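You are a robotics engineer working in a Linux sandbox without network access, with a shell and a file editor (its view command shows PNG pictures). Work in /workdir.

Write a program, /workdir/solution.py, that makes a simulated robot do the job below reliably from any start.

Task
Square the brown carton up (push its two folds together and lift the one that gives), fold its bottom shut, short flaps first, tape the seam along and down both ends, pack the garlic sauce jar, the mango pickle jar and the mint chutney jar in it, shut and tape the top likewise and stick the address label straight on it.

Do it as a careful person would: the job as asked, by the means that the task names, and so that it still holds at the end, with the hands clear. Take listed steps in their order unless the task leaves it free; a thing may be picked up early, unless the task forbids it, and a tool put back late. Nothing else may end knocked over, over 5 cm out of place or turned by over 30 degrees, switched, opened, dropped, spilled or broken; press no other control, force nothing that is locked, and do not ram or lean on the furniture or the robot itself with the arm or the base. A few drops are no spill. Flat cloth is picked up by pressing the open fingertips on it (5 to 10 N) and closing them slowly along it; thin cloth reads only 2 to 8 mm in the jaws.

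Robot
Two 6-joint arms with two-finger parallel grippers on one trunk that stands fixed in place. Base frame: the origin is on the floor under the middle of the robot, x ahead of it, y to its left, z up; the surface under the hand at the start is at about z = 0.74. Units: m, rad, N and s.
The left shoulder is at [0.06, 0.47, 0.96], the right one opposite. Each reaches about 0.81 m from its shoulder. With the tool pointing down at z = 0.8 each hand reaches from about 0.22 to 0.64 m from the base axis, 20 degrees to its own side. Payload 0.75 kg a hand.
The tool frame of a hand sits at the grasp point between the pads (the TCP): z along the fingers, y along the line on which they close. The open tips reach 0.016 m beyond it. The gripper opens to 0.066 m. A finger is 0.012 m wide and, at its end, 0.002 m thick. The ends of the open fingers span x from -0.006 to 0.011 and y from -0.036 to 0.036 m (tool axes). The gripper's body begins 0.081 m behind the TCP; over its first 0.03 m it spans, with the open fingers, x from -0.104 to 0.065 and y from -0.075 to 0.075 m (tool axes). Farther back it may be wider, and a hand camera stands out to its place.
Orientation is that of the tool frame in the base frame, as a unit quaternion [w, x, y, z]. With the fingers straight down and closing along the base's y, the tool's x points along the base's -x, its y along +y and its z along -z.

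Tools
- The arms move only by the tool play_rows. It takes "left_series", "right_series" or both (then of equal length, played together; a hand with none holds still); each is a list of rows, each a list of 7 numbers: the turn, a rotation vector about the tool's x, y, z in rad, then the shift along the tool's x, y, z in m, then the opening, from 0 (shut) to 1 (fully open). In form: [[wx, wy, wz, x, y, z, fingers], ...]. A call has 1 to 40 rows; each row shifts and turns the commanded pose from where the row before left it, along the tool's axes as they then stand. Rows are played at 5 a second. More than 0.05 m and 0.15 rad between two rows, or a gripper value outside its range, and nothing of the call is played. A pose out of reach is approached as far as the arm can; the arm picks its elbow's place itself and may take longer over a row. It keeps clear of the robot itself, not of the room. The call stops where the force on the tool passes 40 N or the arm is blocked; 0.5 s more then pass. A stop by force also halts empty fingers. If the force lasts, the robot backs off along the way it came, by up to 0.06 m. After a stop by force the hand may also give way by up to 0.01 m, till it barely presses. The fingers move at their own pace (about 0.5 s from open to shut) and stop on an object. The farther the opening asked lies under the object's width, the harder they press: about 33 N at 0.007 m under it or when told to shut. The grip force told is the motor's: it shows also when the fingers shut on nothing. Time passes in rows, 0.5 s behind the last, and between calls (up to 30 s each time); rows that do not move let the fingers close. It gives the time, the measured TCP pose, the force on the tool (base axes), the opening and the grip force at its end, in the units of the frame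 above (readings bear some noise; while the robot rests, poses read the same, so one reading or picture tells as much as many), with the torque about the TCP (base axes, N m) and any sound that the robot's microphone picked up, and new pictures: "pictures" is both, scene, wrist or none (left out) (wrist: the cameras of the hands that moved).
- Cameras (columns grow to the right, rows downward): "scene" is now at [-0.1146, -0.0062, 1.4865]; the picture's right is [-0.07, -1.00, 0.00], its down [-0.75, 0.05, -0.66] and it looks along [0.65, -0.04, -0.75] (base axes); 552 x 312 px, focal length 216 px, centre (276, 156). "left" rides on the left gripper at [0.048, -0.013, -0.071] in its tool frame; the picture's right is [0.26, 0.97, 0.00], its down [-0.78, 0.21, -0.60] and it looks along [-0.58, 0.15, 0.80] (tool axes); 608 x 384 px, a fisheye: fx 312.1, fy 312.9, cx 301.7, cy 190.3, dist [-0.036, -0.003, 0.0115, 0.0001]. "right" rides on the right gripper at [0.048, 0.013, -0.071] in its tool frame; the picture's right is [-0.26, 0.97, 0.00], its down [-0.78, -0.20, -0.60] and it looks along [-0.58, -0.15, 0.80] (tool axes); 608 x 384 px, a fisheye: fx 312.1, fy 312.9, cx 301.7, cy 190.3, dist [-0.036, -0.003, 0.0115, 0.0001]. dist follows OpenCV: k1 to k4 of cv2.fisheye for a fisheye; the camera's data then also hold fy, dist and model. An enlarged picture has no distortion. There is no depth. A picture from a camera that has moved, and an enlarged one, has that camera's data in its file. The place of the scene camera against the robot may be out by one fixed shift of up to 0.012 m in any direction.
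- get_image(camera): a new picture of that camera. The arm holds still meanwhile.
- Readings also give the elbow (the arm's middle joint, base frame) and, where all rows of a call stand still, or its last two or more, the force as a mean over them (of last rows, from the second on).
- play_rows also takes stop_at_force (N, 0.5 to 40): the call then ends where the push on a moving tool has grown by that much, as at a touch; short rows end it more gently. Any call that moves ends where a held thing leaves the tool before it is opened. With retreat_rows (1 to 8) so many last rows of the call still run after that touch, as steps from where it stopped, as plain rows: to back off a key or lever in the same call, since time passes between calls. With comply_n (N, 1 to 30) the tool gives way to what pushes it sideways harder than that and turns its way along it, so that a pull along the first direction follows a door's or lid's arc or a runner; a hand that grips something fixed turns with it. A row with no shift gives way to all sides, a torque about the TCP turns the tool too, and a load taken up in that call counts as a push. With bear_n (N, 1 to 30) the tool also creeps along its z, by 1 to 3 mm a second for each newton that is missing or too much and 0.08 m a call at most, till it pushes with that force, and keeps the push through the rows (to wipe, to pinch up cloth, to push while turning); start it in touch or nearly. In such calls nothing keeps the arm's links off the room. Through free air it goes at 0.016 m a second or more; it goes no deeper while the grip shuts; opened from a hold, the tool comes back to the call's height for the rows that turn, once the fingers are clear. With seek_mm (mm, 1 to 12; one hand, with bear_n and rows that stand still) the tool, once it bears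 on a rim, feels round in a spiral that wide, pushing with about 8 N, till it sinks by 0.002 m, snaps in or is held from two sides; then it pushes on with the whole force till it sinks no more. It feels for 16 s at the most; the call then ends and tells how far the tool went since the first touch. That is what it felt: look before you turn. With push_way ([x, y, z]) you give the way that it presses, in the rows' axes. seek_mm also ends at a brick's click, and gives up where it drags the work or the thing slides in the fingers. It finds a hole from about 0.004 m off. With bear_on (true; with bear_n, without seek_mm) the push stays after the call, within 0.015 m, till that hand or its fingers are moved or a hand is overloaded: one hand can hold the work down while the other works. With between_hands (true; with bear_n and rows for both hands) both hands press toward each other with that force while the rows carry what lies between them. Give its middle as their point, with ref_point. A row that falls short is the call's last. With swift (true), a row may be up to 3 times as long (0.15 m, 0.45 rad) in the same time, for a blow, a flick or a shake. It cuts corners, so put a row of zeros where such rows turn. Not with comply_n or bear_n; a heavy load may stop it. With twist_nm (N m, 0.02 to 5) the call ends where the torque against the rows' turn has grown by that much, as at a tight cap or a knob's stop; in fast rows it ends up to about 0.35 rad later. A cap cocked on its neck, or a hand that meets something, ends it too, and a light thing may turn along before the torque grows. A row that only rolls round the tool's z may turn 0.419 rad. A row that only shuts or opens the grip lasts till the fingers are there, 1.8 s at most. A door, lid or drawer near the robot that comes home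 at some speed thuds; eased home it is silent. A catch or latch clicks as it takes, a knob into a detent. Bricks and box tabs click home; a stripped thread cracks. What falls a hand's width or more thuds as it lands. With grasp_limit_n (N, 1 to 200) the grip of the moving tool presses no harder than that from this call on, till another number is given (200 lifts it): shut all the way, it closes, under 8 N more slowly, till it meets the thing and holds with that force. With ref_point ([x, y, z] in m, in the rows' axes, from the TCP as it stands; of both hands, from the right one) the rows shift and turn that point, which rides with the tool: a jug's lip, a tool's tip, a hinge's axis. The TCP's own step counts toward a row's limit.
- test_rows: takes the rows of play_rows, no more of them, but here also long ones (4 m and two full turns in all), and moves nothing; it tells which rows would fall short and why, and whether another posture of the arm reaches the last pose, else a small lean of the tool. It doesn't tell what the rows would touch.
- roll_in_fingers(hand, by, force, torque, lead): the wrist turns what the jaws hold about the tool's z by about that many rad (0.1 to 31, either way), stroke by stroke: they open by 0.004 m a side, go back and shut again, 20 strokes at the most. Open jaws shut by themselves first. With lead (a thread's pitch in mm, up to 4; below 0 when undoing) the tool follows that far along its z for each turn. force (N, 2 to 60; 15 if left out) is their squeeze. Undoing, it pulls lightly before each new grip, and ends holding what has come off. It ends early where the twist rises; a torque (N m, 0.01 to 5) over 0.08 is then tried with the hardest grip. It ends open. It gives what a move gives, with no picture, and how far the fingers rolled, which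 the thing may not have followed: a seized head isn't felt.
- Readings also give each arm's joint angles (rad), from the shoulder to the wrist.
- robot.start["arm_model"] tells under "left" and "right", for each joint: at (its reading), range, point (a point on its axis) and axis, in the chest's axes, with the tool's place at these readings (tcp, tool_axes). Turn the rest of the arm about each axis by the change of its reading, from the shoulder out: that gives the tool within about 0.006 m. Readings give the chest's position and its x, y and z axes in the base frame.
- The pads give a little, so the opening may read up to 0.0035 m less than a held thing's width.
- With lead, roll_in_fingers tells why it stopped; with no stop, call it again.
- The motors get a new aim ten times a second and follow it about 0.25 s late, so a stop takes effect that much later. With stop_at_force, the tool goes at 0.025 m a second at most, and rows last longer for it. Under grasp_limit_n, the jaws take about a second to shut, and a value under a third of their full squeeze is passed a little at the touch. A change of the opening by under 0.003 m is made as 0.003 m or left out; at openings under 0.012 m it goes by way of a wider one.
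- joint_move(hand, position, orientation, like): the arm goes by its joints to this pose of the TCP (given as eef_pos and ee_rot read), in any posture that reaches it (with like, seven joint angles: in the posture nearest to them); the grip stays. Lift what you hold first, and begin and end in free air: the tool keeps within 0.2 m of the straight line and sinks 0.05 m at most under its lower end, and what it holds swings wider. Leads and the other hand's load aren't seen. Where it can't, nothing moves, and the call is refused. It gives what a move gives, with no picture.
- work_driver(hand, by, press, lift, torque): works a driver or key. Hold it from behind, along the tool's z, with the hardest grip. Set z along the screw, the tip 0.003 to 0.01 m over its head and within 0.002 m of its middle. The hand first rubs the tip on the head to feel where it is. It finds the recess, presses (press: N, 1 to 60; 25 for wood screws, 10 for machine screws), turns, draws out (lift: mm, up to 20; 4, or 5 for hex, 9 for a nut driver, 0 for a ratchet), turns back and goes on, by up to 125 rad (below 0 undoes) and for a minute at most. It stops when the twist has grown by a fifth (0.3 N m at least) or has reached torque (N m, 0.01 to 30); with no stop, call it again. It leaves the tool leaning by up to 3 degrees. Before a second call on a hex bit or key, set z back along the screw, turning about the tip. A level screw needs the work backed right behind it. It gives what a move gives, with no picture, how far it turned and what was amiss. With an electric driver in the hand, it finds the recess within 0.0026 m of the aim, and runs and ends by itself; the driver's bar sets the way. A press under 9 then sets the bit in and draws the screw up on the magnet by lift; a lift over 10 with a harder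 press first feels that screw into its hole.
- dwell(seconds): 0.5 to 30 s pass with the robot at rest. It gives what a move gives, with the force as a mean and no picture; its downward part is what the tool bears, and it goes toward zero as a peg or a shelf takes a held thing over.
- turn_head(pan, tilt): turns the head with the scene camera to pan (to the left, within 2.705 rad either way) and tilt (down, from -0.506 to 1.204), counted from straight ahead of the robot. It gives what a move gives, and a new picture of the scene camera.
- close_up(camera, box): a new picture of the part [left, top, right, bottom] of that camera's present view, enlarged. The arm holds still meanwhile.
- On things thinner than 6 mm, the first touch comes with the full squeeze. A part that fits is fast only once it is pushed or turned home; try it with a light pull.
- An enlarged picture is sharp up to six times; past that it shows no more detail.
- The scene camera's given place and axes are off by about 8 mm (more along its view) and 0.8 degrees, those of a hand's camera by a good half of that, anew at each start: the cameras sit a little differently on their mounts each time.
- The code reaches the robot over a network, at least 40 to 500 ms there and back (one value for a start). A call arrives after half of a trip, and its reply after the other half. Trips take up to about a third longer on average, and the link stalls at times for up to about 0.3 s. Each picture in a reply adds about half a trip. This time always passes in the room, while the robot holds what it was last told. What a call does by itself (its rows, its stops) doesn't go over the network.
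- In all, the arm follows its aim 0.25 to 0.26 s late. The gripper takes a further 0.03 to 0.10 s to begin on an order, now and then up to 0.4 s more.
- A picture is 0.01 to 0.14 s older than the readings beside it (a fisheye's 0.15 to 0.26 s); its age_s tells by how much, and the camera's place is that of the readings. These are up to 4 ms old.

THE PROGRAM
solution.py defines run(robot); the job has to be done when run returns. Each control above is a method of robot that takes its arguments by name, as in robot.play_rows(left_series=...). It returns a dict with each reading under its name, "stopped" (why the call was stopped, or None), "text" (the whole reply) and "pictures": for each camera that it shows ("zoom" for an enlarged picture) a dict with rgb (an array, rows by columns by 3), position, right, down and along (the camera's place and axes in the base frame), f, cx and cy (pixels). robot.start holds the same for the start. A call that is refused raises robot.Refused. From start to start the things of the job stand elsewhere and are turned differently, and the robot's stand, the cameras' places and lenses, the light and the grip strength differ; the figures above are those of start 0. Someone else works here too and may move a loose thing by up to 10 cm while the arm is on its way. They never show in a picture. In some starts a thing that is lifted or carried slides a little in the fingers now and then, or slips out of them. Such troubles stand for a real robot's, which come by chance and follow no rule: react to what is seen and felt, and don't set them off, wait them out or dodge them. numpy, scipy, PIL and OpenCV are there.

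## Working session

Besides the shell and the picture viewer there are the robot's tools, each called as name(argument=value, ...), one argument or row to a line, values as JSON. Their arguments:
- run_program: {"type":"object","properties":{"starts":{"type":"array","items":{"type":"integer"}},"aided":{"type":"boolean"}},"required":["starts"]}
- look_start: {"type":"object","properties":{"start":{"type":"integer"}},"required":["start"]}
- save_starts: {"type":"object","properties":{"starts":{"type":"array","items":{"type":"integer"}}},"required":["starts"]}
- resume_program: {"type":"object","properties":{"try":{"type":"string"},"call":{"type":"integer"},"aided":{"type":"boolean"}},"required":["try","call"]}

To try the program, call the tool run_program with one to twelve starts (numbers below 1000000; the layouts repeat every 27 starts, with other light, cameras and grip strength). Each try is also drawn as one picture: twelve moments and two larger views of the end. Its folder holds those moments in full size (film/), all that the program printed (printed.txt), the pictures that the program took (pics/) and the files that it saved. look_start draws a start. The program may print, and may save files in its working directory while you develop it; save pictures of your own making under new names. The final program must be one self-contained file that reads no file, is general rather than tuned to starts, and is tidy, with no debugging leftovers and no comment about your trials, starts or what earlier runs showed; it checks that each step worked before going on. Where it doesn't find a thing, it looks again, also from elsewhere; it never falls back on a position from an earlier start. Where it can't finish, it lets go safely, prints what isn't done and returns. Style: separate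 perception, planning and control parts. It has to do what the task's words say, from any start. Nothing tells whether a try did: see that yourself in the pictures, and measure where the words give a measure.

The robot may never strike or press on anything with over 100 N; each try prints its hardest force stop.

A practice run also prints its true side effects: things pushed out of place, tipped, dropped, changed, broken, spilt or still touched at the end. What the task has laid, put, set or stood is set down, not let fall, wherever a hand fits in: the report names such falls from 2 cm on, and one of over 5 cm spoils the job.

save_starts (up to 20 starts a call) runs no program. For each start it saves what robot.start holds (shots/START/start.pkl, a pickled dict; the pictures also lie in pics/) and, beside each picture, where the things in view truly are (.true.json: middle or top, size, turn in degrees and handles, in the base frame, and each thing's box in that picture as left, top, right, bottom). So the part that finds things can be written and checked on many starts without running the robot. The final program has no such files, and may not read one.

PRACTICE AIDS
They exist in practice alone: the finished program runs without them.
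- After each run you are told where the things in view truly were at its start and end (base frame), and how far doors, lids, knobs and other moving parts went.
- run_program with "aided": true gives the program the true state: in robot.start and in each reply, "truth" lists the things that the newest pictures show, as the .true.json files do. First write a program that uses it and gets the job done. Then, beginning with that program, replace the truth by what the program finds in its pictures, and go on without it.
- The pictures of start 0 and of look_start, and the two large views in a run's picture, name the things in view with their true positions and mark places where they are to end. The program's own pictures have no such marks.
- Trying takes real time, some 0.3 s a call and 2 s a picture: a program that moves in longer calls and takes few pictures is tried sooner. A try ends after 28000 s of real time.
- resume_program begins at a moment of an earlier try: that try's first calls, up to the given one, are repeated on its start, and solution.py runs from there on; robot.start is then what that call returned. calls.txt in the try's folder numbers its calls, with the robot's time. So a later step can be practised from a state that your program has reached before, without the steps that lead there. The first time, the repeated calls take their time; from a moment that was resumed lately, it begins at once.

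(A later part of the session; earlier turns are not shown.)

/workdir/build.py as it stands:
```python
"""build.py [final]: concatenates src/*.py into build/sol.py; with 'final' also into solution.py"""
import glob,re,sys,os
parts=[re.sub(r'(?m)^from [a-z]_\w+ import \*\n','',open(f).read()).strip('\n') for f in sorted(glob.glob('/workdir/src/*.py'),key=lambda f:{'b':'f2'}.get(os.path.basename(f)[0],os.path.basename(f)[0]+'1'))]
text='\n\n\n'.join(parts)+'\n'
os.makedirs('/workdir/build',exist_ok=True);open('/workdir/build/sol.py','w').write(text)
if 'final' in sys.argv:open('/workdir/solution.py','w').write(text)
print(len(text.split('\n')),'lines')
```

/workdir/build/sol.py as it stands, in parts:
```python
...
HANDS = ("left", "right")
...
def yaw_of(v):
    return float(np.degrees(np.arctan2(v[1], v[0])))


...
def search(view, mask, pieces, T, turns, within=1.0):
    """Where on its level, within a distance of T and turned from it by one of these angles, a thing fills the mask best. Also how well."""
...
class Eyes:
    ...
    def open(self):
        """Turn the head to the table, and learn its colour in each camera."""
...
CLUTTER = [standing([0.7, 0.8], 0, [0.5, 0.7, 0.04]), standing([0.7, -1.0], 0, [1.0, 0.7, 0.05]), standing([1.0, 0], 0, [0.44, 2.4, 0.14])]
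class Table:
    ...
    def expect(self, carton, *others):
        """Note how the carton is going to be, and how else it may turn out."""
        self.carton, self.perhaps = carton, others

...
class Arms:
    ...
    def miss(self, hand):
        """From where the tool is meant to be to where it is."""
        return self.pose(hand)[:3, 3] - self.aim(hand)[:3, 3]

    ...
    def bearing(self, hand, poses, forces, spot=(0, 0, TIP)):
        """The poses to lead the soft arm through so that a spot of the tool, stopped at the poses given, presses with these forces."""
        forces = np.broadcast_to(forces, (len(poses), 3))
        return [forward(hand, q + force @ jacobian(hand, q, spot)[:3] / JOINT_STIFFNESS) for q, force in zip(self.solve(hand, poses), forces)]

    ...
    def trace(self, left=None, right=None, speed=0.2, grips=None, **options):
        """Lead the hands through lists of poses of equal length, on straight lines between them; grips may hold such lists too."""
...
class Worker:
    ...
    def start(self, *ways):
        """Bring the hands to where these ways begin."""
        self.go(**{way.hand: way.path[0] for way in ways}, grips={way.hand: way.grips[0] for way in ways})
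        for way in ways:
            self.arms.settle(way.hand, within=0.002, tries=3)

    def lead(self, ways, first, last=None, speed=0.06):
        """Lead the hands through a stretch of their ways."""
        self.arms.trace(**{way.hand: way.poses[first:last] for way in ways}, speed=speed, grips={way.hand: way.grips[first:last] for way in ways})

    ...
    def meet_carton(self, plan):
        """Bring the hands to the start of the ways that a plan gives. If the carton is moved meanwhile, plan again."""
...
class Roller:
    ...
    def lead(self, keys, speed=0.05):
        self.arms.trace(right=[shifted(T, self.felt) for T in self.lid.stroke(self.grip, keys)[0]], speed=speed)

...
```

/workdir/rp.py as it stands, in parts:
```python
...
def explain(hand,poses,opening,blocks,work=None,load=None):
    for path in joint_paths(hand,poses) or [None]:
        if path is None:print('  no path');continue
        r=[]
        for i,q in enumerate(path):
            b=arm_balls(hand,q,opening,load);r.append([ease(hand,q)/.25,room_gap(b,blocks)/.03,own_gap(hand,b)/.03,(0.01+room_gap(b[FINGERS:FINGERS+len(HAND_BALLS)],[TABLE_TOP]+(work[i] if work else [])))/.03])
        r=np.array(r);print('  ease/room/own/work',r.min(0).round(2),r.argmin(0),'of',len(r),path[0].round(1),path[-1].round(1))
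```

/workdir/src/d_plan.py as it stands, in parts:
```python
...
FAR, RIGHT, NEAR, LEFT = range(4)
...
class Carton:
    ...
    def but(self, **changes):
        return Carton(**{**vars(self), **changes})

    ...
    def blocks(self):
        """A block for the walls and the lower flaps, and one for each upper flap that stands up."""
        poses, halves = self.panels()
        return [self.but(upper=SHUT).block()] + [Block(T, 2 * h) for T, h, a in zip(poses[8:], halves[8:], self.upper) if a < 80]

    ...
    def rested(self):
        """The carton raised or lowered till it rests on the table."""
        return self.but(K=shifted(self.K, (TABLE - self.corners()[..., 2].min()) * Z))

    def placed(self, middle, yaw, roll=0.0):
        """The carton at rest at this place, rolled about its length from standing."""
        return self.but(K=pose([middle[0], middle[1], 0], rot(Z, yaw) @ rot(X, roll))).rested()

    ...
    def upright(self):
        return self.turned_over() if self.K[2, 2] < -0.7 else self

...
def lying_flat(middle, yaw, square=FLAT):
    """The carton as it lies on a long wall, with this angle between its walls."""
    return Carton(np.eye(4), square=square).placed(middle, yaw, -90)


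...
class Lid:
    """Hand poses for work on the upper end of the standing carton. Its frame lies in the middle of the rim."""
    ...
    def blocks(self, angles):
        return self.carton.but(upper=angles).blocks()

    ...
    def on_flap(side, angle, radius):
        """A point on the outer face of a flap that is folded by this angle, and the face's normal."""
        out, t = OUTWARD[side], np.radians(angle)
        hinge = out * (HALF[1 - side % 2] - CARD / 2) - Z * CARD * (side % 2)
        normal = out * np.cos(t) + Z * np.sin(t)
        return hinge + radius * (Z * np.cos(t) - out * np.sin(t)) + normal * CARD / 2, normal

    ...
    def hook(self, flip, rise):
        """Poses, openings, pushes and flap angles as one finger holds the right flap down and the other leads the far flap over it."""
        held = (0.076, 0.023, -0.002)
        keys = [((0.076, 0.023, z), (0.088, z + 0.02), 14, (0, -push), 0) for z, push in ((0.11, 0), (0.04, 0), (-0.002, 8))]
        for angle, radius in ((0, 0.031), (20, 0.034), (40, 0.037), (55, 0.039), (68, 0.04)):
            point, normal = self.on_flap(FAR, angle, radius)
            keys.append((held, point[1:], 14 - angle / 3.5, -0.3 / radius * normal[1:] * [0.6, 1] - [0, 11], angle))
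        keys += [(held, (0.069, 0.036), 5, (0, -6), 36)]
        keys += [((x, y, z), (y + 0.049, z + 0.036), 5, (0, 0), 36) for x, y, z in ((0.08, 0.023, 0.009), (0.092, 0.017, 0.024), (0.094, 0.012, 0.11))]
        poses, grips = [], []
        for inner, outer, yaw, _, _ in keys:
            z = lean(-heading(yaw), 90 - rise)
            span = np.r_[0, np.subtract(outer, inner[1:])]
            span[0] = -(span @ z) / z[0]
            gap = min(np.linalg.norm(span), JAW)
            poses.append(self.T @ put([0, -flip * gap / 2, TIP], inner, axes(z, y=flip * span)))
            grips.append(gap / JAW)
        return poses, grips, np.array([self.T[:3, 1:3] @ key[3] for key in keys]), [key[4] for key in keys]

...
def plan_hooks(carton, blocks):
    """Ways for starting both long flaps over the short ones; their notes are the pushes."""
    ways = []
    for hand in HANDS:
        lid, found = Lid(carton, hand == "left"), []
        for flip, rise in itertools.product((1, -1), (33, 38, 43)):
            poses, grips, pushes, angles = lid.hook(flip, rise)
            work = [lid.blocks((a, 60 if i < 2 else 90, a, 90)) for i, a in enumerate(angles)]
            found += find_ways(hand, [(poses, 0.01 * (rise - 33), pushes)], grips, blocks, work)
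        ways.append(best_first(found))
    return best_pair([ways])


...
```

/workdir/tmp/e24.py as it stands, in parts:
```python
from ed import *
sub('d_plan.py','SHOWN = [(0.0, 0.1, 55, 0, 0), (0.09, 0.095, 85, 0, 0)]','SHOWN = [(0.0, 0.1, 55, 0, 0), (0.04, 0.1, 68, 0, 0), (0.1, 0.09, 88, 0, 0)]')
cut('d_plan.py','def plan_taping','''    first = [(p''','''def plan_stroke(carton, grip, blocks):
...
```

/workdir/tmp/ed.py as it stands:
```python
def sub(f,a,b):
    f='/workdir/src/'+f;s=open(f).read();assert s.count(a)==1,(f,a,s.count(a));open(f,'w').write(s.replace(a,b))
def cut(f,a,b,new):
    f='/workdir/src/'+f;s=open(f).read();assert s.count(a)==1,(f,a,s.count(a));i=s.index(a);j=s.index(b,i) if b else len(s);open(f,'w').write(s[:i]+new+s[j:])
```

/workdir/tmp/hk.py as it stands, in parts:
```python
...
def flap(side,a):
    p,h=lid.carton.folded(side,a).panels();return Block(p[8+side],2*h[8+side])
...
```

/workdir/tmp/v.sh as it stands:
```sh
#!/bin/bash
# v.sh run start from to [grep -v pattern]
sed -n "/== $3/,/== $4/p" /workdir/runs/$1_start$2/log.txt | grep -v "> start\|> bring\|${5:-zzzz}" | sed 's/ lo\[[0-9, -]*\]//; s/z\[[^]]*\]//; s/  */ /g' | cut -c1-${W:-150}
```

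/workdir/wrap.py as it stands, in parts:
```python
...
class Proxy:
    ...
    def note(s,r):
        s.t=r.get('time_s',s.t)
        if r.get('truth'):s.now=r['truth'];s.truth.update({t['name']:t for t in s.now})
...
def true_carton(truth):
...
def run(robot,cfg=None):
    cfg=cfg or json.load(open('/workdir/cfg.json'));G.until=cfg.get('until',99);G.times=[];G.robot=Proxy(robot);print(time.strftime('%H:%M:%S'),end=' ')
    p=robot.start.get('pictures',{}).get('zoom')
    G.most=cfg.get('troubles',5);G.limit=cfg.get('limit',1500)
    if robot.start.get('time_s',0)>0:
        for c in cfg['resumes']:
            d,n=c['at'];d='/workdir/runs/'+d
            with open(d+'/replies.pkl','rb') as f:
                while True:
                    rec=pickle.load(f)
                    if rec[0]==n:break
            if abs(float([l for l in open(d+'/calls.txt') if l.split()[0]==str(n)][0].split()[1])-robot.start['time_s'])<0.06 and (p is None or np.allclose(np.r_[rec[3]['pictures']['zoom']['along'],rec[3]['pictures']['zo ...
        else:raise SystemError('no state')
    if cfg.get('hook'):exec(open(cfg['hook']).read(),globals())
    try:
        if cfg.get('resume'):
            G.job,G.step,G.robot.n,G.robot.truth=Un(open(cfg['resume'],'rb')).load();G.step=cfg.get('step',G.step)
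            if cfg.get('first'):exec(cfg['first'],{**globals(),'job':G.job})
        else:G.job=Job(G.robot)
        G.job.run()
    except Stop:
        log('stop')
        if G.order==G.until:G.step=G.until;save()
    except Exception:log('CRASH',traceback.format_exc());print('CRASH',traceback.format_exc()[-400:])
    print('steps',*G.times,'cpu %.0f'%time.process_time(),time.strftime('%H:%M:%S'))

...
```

```bash
cd /workdir; cat > tmp/f1.py <<'E'
import re,sys,glob
for d in sorted(glob.glob('/workdir/runs/%s_start*'%sys.argv[1])):
    L=open(d+'/log.txt').read().split('\n');out=[];op=None;prev=None
    for l in L:
        if '== ' in l and 'folding' in l:out.append('\n   ')
        m=re.search(r'> (hook_longs|fold_longs|fold_shorts)',l)
        if m:op=(op or '')+{'hook_longs':'H','fold_longs':'L','fold_shorts':'S'}[m[1]]
        m=re.search(r'find_carton.*TRUE \((\S+) (\S+) \S+\) y(\S+) z\[.*\] sq\d+(.*)',l)
        if m:
            f=dict(re.findall(r'([a-z]{2})(-?\d+)',m[4]));yaw=float(m[3]);top='top' in ''.join(x for x in L[:L.index(l)] if '==' in x)
            k='t' if top else 'b'
            if op:out.append('%s(%s,%s|%+.0f)'%(op,f.get('f'+k,0),f.get('b'+k,0),(yaw-prev+90)%180-90))
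            op=None;prev=yaw
    print(d[-3:],' '.join(out))
E
python3 tmp/f1.py 085; python3 tmp/f1.py 086
```

```text
216 
    S(0,0|+0) H(16,12|-9) H(23,15|-7) H(26,18|-4) L(19,0|-10) H(25,20|-2) L(25,21|-5) H(26,20|-2) L(42,42|-5)
217 
    S(0,0|+1) H(13,9|-11) H(24,19|-6) L(24,19|-5) H(24,21|-3) L(24,21|-4) H(26,21|-3) L(42,43|-4)
218 
    S(0,0|+1) H(19,18|-7)
219 
    S(0,0|+1) H(20,14|-10) H(25,16|-6) H(26,22|-4) L(43,43|-2)
221 
    S(0,0|+1) H(16,16|-8) H(21,17|-6) H(23,18|-6) H(24,20|-6) H(24,22|-4) L(24,22|-3) H(25,22|-4) L(43,43|-4)
223 
    S(0,-1|+2) H(16,16|-9) H(20,19|-6) H(22,20|-4) H(24,22|-3) L(21,21|-17) H(25,22|-5) L(25,22|-4) H(25,22|-5) L(42,42|-3)
238 
    S(0,0|+1) H(15,16|-7) H(21,19|-3) L(18,18|-14) H(22,21|-4) L(19,19|-11) H(23,20|-25) L(26,22|-2) H(26,22|-3) L(42,43|-4)
242 
    S(0,0|+1) H(17,8|-10) H(24,12|-8) H(25,11|-7) H(26,12|-8) L(42,43|-4)
216 
    S(0,0|+1) H(17,10|-14) H(25,13|-10) H(27,14|-9) H(27,14|-9) L(20,14|-14) H(28,15|-9) H(29,15|-9) L(29,15|-6) H(30,15|-9) L(30,15|-5)
217 
    S(0,0|+1) H(12,9|-14) H(12,9|+0) H(24,15|-11) H(26,14|-9) H(27,15|-9) L(21,15|-18) H(29,16|-9) L(21,16|-15) H(28,16|-8) H(29,17|-8) L(28,18|-5) H(29,19|-9) H(30,20|-6) L(42,43|-3) 
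    S(0,0|-0) H(14,19|-15) H(17,24|-10) H(17,26|-9) L(14,0|-24)
218 
    S(0,0|+1) H(16,12|-16) H(23,13|-12) H(27,14|-10) H(27,16|-10) H(28,15|-10) L(27,16|-5) H(29,19|-9) L(42,42|-4)
219 
    S(0,-1|+1) H(15,8|-15) H(27,12|-9) H(28,14|-10) L(42,42|-3) 
    S(0,0|-0) H(11,23|-12) H(13,26|-10) L(13,26|-5) H(13,22|+0) H(14,27|-9) L(42,42|-2)
220 
    S(0,0|+1) H(15,14|-14) H(23,17|-9) H(26,18|-7) H(27,19|-7) L(43,44|-6) 
    S(0,0|-0) H(9,13|-14) H(14,22|-11) H(15,25|-9) L(43,42|-3)
221 
    S(0,0|+1) H(19,10|-14) H(25,13|-10) H(27,15|-11)
223 
    S(0,-1|+2) H(16,16|-14) H(23,18|-10) H(26,18|-10) L(25,19|-2) H(28,18|-8) L(42,42|-6) 
    S(0,1|-0) H(14,15|-14) H(16,23|-10) H(17,25|-10) H(16,26|-9) L(43,42|-4)
225 
    S(-1,-2|+4) H(13,13|-17) H(22,16|-11) H(26,16|-11) L(42,42|-1)
228 
    S(0,0|+1) H(18,12|-13) H(26,17|-10) H(26,17|-9) H(28,22|-6) H(28,22|-6) L(40,41|-2) 
    S(0,0|+0) H(16,19|-13) H(16,25|-8) H(17,26|-9) L(42,40|-2)
233 
    S(0,0|+1) H(12,12|-16) H(19,18|-12) H(25,19|-7)
238 
    S(0,0|+1) H(14,12|-16) H(21,15|-10) H(26,15|-9) H(27,16|-8) L(26,16|-5) H(28,17|-6) H(28,18|-7) H(29,18|-7) L(43,43|-4)
242 
    S(0,0|+1) H(13,13|-16) H(19,19|-10) H(24,21|-8) H(25,20|-8) H(26,21|-8) H(27,21|-7) L(42,43|-3) 
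    S(0,0|+0) H(17,17|-14) H(18,23|-8) H(19,25|-8) L(16,15|-22) H(20,25|-7)
```

```bash
cd /workdir
cd tmp; cat > e25.py <<'E'
from ed import *
cut('d_plan.py','''        held = (0.076, 0.023, -0.002)
''','''        poses, grips = [], []
        for inner, outer''','''        keys = [((0.076, 0.023, z), (0.088, z + 0.02), 14, (0, -push), 0) for z, push in ((0.11, 0), (0.04, 0), (-0.002, 8))]
        keys.append(((0.076, 0.043, -0.002), (0.086, 0.036), 14, (0, -9), 0))
        for angle, radius, y in ((0, 0.044, 0.05), (20, 0.05, 0.045), (40, 0.054, 0.035), (55, 0.056, 0.023), (70, 0.057, 0.009)):
            point, normal = self.on_flap(FAR, angle, radius)
            outer = (point + 0.006 * normal[1] * Y)[1:]
            keys.append(((0.076, y, -0.002), outer, 14 - angle / 4, -0.3 / radius * normal[1:] * (angle > 0) - [0, 9], angle))
        keys += [((x, y, z), (y + 0.006, z + 0.05), 0, (0, -push), 40) for x, y, z, push in ((0.076, 0.006, -0.002, 7), (0.09, 0.0, 0.02, 0), (0.1, 0.0, 0.11, 0))]
''')
sub('d_plan.py','itertools.product((1, -1), (33, 38, 43))','itertools.product((1, -1), (30, 35, 40))')
sub('d_plan.py','0.01 * (rise - 33), pushes','0.01 * (rise - 30), pushes')
E
python3 e25.py; cd ..; python3 build.py; python3 - <<'E'
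s=open('wrap.py').read()
s=s.replace("if robot.start.get('time_s',0)>0:","if 'resumes' in cfg:")
open('wrap.py','w').write(s)
E
cat > tmp/t5.py <<'E'
import sys;sys.path.insert(0,'/workdir')
from rp import *
def carton(x,y,yaw,top):
    c=lying_flat([0.45,-0.1],-90).but(square=90.).placed((x,y),yaw,180).upright()
    return c.but(lower=np.full(4,90.)).rested() if top else c
for top in (0,1):
    c=carton(0.375,-0.06,-92,top)
    for hand in HANDS:
        lid=Lid(c,hand=='left')
        for flip in (1,-1):
            for rise in (30,40):
                poses,grips,pushes,angles=lid.hook(flip,rise);print(top,hand,flip,rise,end='')
                explain(hand,poses,0.9,CLUTTER,[lid.blocks((a,60 if i<2 else 90,a,90)) for i,a in enumerate(angles)])
print(np.round(grips,2))
E
python3 tmp/t5.py | cut -c1-150
```

```text
2653 lines
0 left 1 30  ease/room/own/work [ 1.11 10.74  2.84  1.11] [4 8 3 4] of 12 [ 0.9  0.1  1.9 -2.  -0.4 -1.1] [ 0.7  0.2  1.6 -2.  -0.9 -0.1]
0 left 1 40  ease/room/own/work [ 0.94 11.81  3.59  0.75] [3 8 3 2] of 12 [ 0.9  0.1  1.7 -2.5 -0.6 -0.5] [ 0.7  0.3  1.5 -2.3 -0.9  0.3]
0 left -1 30  ease/room/own/work [ 1.11 10.67  3.97  1.11] [4 9 3 4] of 12 [ 0.9  0.1  1.9  1.2  0.4 -1.1] [ 0.7  0.2  1.6  1.1  0.9 -0.1]
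0 left -1 40  ease/room/own/work [ 0.94 10.91  4.43  0.75] [3 9 3 2] of 12 [ 0.9  0.1  1.7  0.7  0.6 -0.5] [0.7 0.3 1.5 0.8 0.9 0.3]
0 right 1 30  ease/room/own/work [2.32 7.7  5.36 1.11] [8 4 3 4] of 12 [0.4 0.3 1.6 1.1 1.3 1.1] [ 0.4 -0.   1.9  1.2  1.  -0. ]
0 right 1 40  ease/room/own/work [2.06 8.01 5.44 0.75] [8 4 3 2] of 12 [0.4 0.3 1.5 0.9 1.3 1.2] [0.5 0.  1.8 0.9 1.  0.2]
0 right -1 30  ease/room/own/work [2.23 9.12 5.36 1.11] [0 4 3 4] of 12 [ 0.4  0.3  1.6 -2.  -1.3  1.1] [ 0.4 -0.   1.9 -2.  -1.  -0. ]
0 right -1 40  ease/room/own/work [2.06 9.35 5.44 0.75] [8 4 3 2] of 12 [ 0.4  0.3  1.5 -2.2 -1.3  1.2] [ 0.5  0.   1.8 -2.2 -1.   0.2]
1 left 1 30  ease/room/own/work [0.88 9.3  1.13 1.11] [11  8  3  4] of 12 [0.9 0.2 2.  1.7 0.4 1.5] [0.7 0.3 1.8 1.3 0.8 2.8]
  ease/room/own/work [1.13 9.3  1.13 1.11] [0 8 3 4] of 12 [ 0.9  0.2  2.  -1.5 -0.4 -1.6] [ 0.7  0.3  1.8 -1.8 -0.8 -0.3]
1 left 1 40  ease/room/own/work [ 0.87 10.56  1.71  0.75] [4 8 3 2] of 12 [ 0.9  0.2  1.9 -2.2 -0.4 -0.8] [ 0.7  0.3  1.6 -2.2 -0.8  0. ]
1 left -1 30  ease/room/own/work [1.13 9.3  2.4  1.11] [0 8 3 4] of 12 [ 0.9  0.2  2.   1.7  0.4 -1.6] [ 0.7  0.3  1.8  1.3  0.8 -0.3]
  ease/room/own/work [0.88 9.3  2.4  1.11] [11  8  3  4] of 12 [ 0.9  0.2  2.  -1.5 -0.4  1.5] [ 0.7  0.3  1.8 -1.8 -0.8  2.8]
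1 left -1 40  ease/room/own/work [ 0.87 10.18  2.76  0.75] [ 4 10  3  2] of 12 [ 0.9  0.2  1.9  0.9  0.4 -0.8] [0.7 0.3 1.6 1.  0.8 0. ]
1 right 1 30  ease/room/own/work [2.34 7.32 5.04 1.11] [8 4 3 4] of 12 [0.4 0.4 1.7 1.2 1.2 0.9] [ 0.4  0.1  2.1  1.3  0.9 -0.3]
1 right 1 40  ease/room/own/work [1.91 7.42 5.17 0.75] [8 4 3 2] of 12 [0.4 0.4 1.6 1.  1.1 1. ] [0.5 0.1 2.  1.  0.9 0. ]
1 right -1 30  ease/room/own/work [2.34 8.71 4.19 1.11] [8 4 9 4] of 12 [ 0.4  0.4  1.7 -2.  -1.2  0.9] [ 0.4  0.1  2.1 -1.8 -0.9 -0.3]
1 right -1 40  ease/room/own/work [1.91 8.83 4.59 0.75] [8 4 9 2] of 12 [ 0.4  0.4  1.6 -2.2 -1.1  1. ] [ 0.5  0.1  2.  -2.1 -0.9  0. ]
[1.   1.   1.   1.   1.   1.   0.9  0.71 0.49 0.99 0.99 0.99]
```

```bash
cd /workdir; cat > tmp/h2.py <<'E'
def line(arms):
    Ti=np.linalg.inv(Lid(G.job.table.carton).T);G.robot.now=arms.reading.get('truth',[]);t=true_carton(G.robot.now)
    return ' '.join('%s%s'%(h[0],mm(Ti[:3,:3]@arms.miss(h))) for h in HANDS)+(' y%.1f sq%.0f %s'%(yaw_of(t[0][:3,0]),t[1],' '.join('%s%d'%kv for kv in sorted(t[2].items()))) if t else '')
def hook_longs(self):
    log('> hook_longs');arms, table = self.arms, self.table
    ways = self.meet_carton(lambda: plan_hooks(table.carton, table.blocks()))
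    table.expect(table.carton.but(upper=(34, 85, 34, 85)), table.carton)
    self.lead(ways, 1, 2)
    for i in range(2,len(ways[0].poses)-1):
        arms.trace(*(arms.bearing(w.hand, w.poses[i:i+1], w.note[i:i+1]) for w in ways), speed=0.04, grips={w.hand: w.grips[i:i+1] for w in ways});log('key',i,line(arms))
    self.lead(ways, -1, speed=0.1)
Job.hook_longs=hook_longs
E
echo '{"hook":"/workdir/tmp/h2.py","troubles":1,"limit":370,"until":3,"resume":"/workdir/runs/086_start216/st/140.pkl"}' > cfg.json; sed -n '139,143p' runs/086_start216/calls.txt | cut -c1-100; ls runs/086_start216/st | tr '\n' ' '
```

```text
139 268.7 s play_rows
140 268.9 s close_up
141 277.3 s play_rows
142 277.5 s close_up
143 279.8 s play_rows
121.pkl 132.pkl 140.pkl 150.pkl 157.pkl 16.pkl 169.pkl 176.pkl 184.pkl 192.pkl 2.pkl 205.pkl 213.pkl 220.pkl 226.pkl 234.pkl 246.pkl 255.pkl 263.pkl 78.pkl 
```

resume_program(
  try="086_start216",
  call=140,
  aided=true,
)

```text
start 216: the program ran to its end; ended at 335 s after 32 calls; force stops 0; side effects: none; picture: runs/087_start216/film.png
truly, at the start (base frame, m): brown carton middle [0.442, -0.068, 0.742], turned -69.0 degrees; garlic sauce jar middle [0.42, 0.348, 0.782], turned -90.0 degrees; brown carton inside top [0.401, -0.085, 0.813], turned -69.0 degrees; mango pickle jar middle [0.42, 0.268, 0.782], turned -90.0 degrees; mint chutney jar middle [0.42, 0.188, 0.782], turned -90.0 degrees; address label middle [0.56, 0.224, 0.815], turned -101.0 degrees; brown carton left bottom flap middle [0.353, -0.066, 0.748], turned to 0.0 degrees (shut 90.0, open 0.0); brown carton front bottom flap middle [0.362, -0.1, 0.742], turned to 0.0 degrees (shut 90.0, open 0.0); brown carton left wall middle [0.429, -0.036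, 0.748], turned to 2.0 degrees (shut 90.0, open 0.0); brown carton left top flap middle [0.506, -0.005, 0.748], turned to 0.0 degrees (shut 90.0, open 0.0); brown carton back bottom flap middle [0.413, -0.23, 0.751], turned to 0.0 degrees (shut 90.0, open 0.0); brown carton front top flap middle [0.523, -0.037, 0.742], turned to 0.0 degrees (shut 90.0, open 0.0); brown carton back wall middle [0.494, -0.199, 0.751], turned to 178.0 degrees (shut 90.0, open 0.0); preserves board middle [0.42, 0.268, 0.744], turned -90.0 degrees; brown carton back top flap middle [0.574, -0.167, 0.751], turned to 0.0 degrees (shut 90.0, open 0.0); label feeder middle [0.592, 0.217, 0.777], turned -101.0 degrees
truly, at the end (base frame, m): brown carton middle [0.305, -0.04, 0.861], turned -106.0 degrees; garlic sauce jar middle [0.42, 0.348, 0.782], turned -90.0 degrees; brown carton inside top [0.374, -0.06, 0.906], turned -106.0 degrees; mango pickle jar middle [0.42, 0.268, 0.782], turned -90.0 degrees; mint chutney jar middle [0.42, 0.188, 0.782], turned -90.0 degrees; address label middle [0.56, 0.224, 0.815], turned -101.0 degrees; striped tea towel middle [0.016, 0.63, 0.987], its own corners [[0.157, 0.637, 0.862], [-0.118, 0.643, 0.861], [-0.118, 0.621, 0.87], [0.155, 0.625, 0.869]], 6% lying open; brown carton right wall middle [0.344, -0.162, 0.861], turned to 89.9 degrees (shut 90.0, open 0.0); brown carton right bottom flap middle [0.354, -0.128, 0.911], turned to 85.9 degrees (shut 90.0, open 0.0); red tape gun middle [0.477, -0.486, 0.769], turned 16.0 degrees; preserves board middle [0.42, 0.268, 0.744], turned -90.0 degrees; brown carton right top flap middle [0.344, -0.162, 0.779], turned to -0.0 degrees (shut 90.0, open 0.0); brown carton front bottom flap middle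 [0.328, -0.047, 0.939], turned to 42.3 degrees (shut 90.0, open 0.0); brown carton back bottom flap middle [0.42, -0.073, 0.938], turned to 42.4 degrees (shut 90.0, open 0.0)
truly, parts that move: brown carton left bottom flap turns from 90 (shut) to 0 (open) degrees: 0 at the start, 0 to 95.9 on the way, 85.9 at the end; brown carton front bottom flap turns from 90 (shut) to 0 (open) degrees: 0 at the start, 0 to 87.6 on the way, 42.3 at the end; brown carton left wall turns from 90 (shut) to 0 (open) degrees: 2 at the start, 2 to 135 on the way, 89.9 at the end; brown carton left top flap turns from 90 (shut) to 0 (open) degrees: 0 at the start, 0 to 0 on the way, 0 at the end; brown carton back bottom flap turns from 90 (shut) to 0 (open) degrees: 0 at the start, -0.6 to 89.7 on the way, 42.4 at the end; brown carton front top flap turns from 90 (shut) to 0 (open) degrees: 0 at the start, -1.5 to 1.5 on the way, 0.2 at the end; brown carton back wall turns from 90 (shut) to 0 (open) degrees: 178 at the start, 45 to 178 on the way, 90.1 at the end; brown carton back top flap turns from 90 (shut) to 0 (open) degrees: 0 at the start, -0.5 to 4.2 on the way, 0.9 at the end
09:34:30 steps 2:334 cpu 5 09:36:14
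```

```bash
cd /workdir; grep -v "> start" runs/087_start216/log.txt | sed 's/ lo\[[0-9, -]*\]//; s/z\[[^]]*\]//; s/  */ /g' | cut -c1-150
```

```text
 140 269 == folding the bottom shut
 140 269 > bring FOLDING
 140 269 > hook_longs
 146 284 key 2 l(4 -1 10) r(-3 -0 11) y-91.4 sq89 lb96 rb95
 147 286 key 3 l(2 1 13) r(-4 -2 12) y-84.6 sq87 bb5 bt4 lb94 rb93
 148 288 key 4 l(5 -4 13) r(-2 1 14) y-83.6 sq88 bb10 bt1 fb3 lb90 rb91
 149 289 key 5 l(9 -11 14) r(2 7 16) y-87.0 sq89 bb22 bt1 fb18 lb93 rb93
 150 291 key 6 l(10 -10 14) r(1 9 16) y-92.6 sq90 bb36 bt2 fb39 lb96 rb94
 151 293 STOPPED stopped in row 2 (right hand): the held thing left the tool; the commanded pose is now the measured one
 154 297 key 7 l(10 -9 15) r(0 10 17) y-98.2 sq91 bb48 bt2 fb51 lb96 rb91
 155 299 STOPPED stopped in row 2 (right hand): the held thing left the tool; the commanded pose is now the measured one
 158 302 key 8 l(9 -7 17) r(-2 7 17) y-105.4 sq92 bb59 bt3 fb62 lb93 rb93
 159 304 key 9 l(3 -4 11) r(1 4 11) y-105.9 sq92 bb45 bt2 fb47 lb91 rb89
 160 306 key 10 l(-1 1 2) r(0 -0 2) y-107.5 sq90 bb29 fb30 lb84 rb84
 163 314 find_carton (374 -54 861) y-105.6 sq90 stands up[30, 78, 28, 88] | TRUE (370 -56 861) y-105.7 sq90 bb27 fb30 rb84 
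 163 314 > fold_longs
 172 334 find_carton (377 -57 861) y-106.0 sq90 stands up[45, 82, 43, 90] | TRUE (374 -60 861) y-106.2 sq90 bb42 fb42 rb86 
 172 334 stop
```

```bash
cd /workdir/tmp; cat > e26.py <<'E'
from ed import *
cut('d_plan.py','''        keys.append(((0.076, 0.043''','''        poses, grips = [], []
        for inner, outer''','''        keys.append(((0.076, 0.04, -0.002), (0.086, 0.034), 14, (0, -9), 0))
        for angle, radius, x, y in ((0, 0.042, 0.076, 0.046), (20, 0.05, 0.076, 0.044), (40, 0.054, 0.077, 0.038), (55, 0.056, 0.085, 0.032),
                                    (70, 0.057, 0.093, 0.026), (80, 0.057, 0.098, 0.022)):
            point, normal = self.on_flap(FAR, angle, radius)
            outer = (point + 0.006 * normal[1] * Y)[1:]
            keys.append(((x, y, -0.002), outer, 14 - angle / 5, -0.3 / radius * normal[1:] * (angle > 0) - [0, 9 - 300 * (x - 0.076)], angle))
        keys += [((x, y, z), (y + 0.004, z + 0.05), 0, (0, 0), 40) for x, y, z in ((0.1, 0.016, 0.003), (0.112, 0.008, 0.022), (0.115, 0.0, 0.11))]
''')
E
python3 e26.py; cd ..; python3 build.py; python3 tmp/t5.py | cut -c1-70 | grep " 30 \|^\["
```

```text
2654 lines
0 left 1 30  ease/room/own/work [ 1.12 10.13  2.84  1.08] [4 9 3 4] of
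0 left -1 30  ease/room/own/work [ 1.12 10.13  3.97  1.08] [4 9 3 4] o
0 right 1 30  ease/room/own/work [2.52 7.8  5.37 1.08] [9 4 3 4] of 13
0 right -1 30  ease/room/own/work [2.23 9.18 4.88 1.08] [0 4 9 4] of 1
1 left 1 30  ease/room/own/work [0.85 8.63 1.2  1.08] [12  9  3  4] of
1 left -1 30  ease/room/own/work [1.13 8.63 2.44 1.08] [0 9 3 4] of 13
1 right 1 30  ease/room/own/work [2.39 7.47 5.05 1.08] [3 4 3 4] of 13
1 right -1 30  ease/room/own/work [2.39 8.8  3.73 1.08] [3 4 9 4] of 1
[1.   1.   1.   1.   1.   1.   0.89 0.7  0.47 0.28 0.99 0.99 0.99]
```

resume_program(
  try="086_start216",
  call=140,
  aided=true,
)

```text
start 216: the program ran to its end; ended at 320 s after 33 calls; force stops 0; side effects: carton left bottom is still touched; carton front bottom is still touched; picture: runs/088_start216/film.png
truly, at the start (base frame, m): brown carton middle [0.442, -0.068, 0.742], turned -69.0 degrees; garlic sauce jar middle [0.42, 0.348, 0.782], turned -90.0 degrees; brown carton inside top [0.401, -0.085, 0.813], turned -69.0 degrees; mango pickle jar middle [0.42, 0.268, 0.782], turned -90.0 degrees; mint chutney jar middle [0.42, 0.188, 0.782], turned -90.0 degrees; address label middle [0.56, 0.224, 0.815], turned -101.0 degrees; brown carton left bottom flap middle [0.353, -0.066, 0.748], turned to 0.0 degrees (shut 90.0, open 0.0); brown carton front bottom flap middle [0.362, -0.1, 0.742], turned to 0.0 degrees (shut 90.0, open 0.0); brown carton left wall middle [0.429, -0.036, 0.748], turned to 2.0 degrees (shut 90.0, open 0.0); brown carton left top flap middle [0.506, -0.005, 0.748], turned to 0.0 degrees (shut 90.0, open 0.0); brown carton back bottom flap middle [0.413, -0.23, 0.751], turned to 0.0 degrees (shut 90.0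, open 0.0); brown carton front top flap middle [0.523, -0.037, 0.742], turned to 0.0 degrees (shut 90.0, open 0.0); brown carton back wall middle [0.494, -0.199, 0.751], turned to 178.0 degrees (shut 90.0, open 0.0); preserves board middle [0.42, 0.268, 0.744], turned -90.0 degrees; brown carton back top flap middle [0.574, -0.167, 0.751], turned to 0.0 degrees (shut 90.0, open 0.0); label feeder middle [0.592, 0.217, 0.777], turned -101.0 degrees
truly, at the end (base frame, m): garlic sauce jar middle [0.42, 0.348, 0.782], turned -90.0 degrees; brown carton inside top [0.238, 0.441, 0.98], turned 62.0 degrees; mango pickle jar middle [0.42, 0.268, 0.782], turned -90.0 degrees; mint chutney jar middle [0.42, 0.188, 0.782], turned -90.0 degrees; address label middle [0.56, 0.224, 0.815], turned -101.0 degrees; brown carton left bottom flap middle [0.224, 0.415, 1.042], turned to 89.1 degrees (shut 90.0, open 0.0); brown carton left wall middle [0.217, 0.357, 1.054], turned to 88.0 degrees (shut 90.0, open 0.0); brown carton front bottom flap middle [0.274, 0.453, 0.994], turned to 74.4 degrees (shut 90.0, open 0.0); brown carton back bottom flap middle [0.189, 0.478, 0.979], turned to 35.6 degrees (shut 90.0, open 0.0); brown carton left top flap middle [0.219, 0.282, 1.02], turned to 0.0 degrees (shut 90.0, open 0.0); brown carton back wall middle [0.171, 0.407, 0.942], turned to 92.0 degrees (shut 90.0, open 0.0); brown carton right bottom flap middle [0.253, 0.474, 0.916], turned to 88.1 degrees (shut 90.0, open 0.0); brown carton front top flap middle [0.312, 0.317, 0.941], turned to 0.2 degrees (shut 90.0, open 0.0); brown carton back top flap middle [0.174, 0.328, 0.906], turned to 0.7 degrees (shut 90.0, open 0.0); brown carton right wall middle [0.264, 0.445,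 0.865], turned to 88.0 degrees (shut 90.0, open 0.0); brown carton right top flap middle [0.266, 0.37, 0.831], turned to -0.0 degrees (shut 90.0, open 0.0)
truly, parts that move: brown carton left bottom flap turns from 90 (shut) to 0 (open) degrees: 0 at the start, 0 to 96.5 on the way, 89.1 at the end; brown carton front bottom flap turns from 90 (shut) to 0 (open) degrees: 0 at the start, 0 to 74.4 on the way, 74.4 at the end; brown carton left wall turns from 90 (shut) to 0 (open) degrees: 2 at the start, 2 to 89.1 on the way, 88 at the end; brown carton left top flap turns from 90 (shut) to 0 (open) degrees: 0 at the start, 0 to 0 on the way, 0 at the end; brown carton back bottom flap turns from 90 (shut) to 0 (open) degrees: 0 at the start, -0.2 to 64.3 on the way, 35.6 at the end; brown carton front top flap turns from 90 (shut) to 0 (open) degrees: 0 at the start, 0 to 0.2 on the way, 0.2 at the end; brown carton back wall turns from 90 (shut) to 0 (open) degrees: 178 at the start, 90.9 to 178 on the way, 92 at the end; brown carton back top flap turns from 90 (shut) to 0 (open) degrees: 0 at the start, -0.5 to 2.3 on the way, 0.7 at the end
09:37:52 [158] Trouble in folding the bottom shut: stopped in row 2 (right hand): the arm was blocked
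[173] Trouble in folding the bottom shut: the carton is not to be seen as it should be
steps cpu 3 09:39:32
```

```bash
cd /workdir; grep -v "> start" runs/088_start216/log.txt | sed 's/ lo\[[0-9, -]*\]//; s/z\[[^]]*\]//; s/  */ /g' | cut -c1-130
```

```text
 140 269 == folding the bottom shut
 140 269 > bring FOLDING
 140 269 > hook_longs
 146 284 key 2 l(4 -1 10) r(-3 -0 11) y-91.4 sq89 lb96 rb95
 147 286 key 3 l(2 2 13) r(-4 -3 13) y-85.9 sq87 bb4 bt2 lb94 rb93
 148 287 key 4 l(5 -4 13) r(-3 -1 14) y-83.9 sq88 bb8 bt1 fb4 lb91 rb92
 149 289 key 5 l(9 -11 13) r(1 9 16) y-86.8 sq88 bb19 fb24 lb94 rb93
 150 291 key 6 l(10 -11 14) r(1 9 16) y-89.6 sq87 bb35 fb43 lb96 rb94
 151 293 STOPPED stopped in row 2 (right hand): the held thing left the tool; the commanded pose is now the measured one
 154 297 key 7 l(10 -8 12) r(-1 5 13) y-94.2 sq87 bb52 bt2 fb56 lb96 rb95
 155 298 key 8 l(16 -14 14) r(-8 1 14) y-95.6 sq87 bb60 fb68 lb90 rb98
 156 300 STOPPED stopped in row 2 (right hand): the arm was blocked; the commanded pose is now the measured one
 158 302 PRINT Trouble in folding the bottom shut: stopped in row 2 (right hand): the arm was blocked
 158 302 > recover
 158 302 > withdraw left right
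 160 306 STOPPED stopped in row 6 (right hand): the held thing left the tool; the commanded pose is now the measured one
 165 316 find_jar garlic sauce jar None (417 349 749) moved 0.2 | TRUE (420 348 782) y-90.0 tilt0 
 166 316 find_jar mango pickle jar None (418 269 749) moved 0.0 | TRUE (420 268 782) y-90.0 tilt0 
 168 316 find_jar mint chutney jar None (419 190 749) moved 0.0 | TRUE (420 188 782) y-90.0 tilt0 
 169 316 find_gun None (479 -483 769) y16.4 moved 0.1 
 173 316 PRINT Trouble in folding the bottom shut: the carton is not to be seen as it should be
 173 316 stop
```

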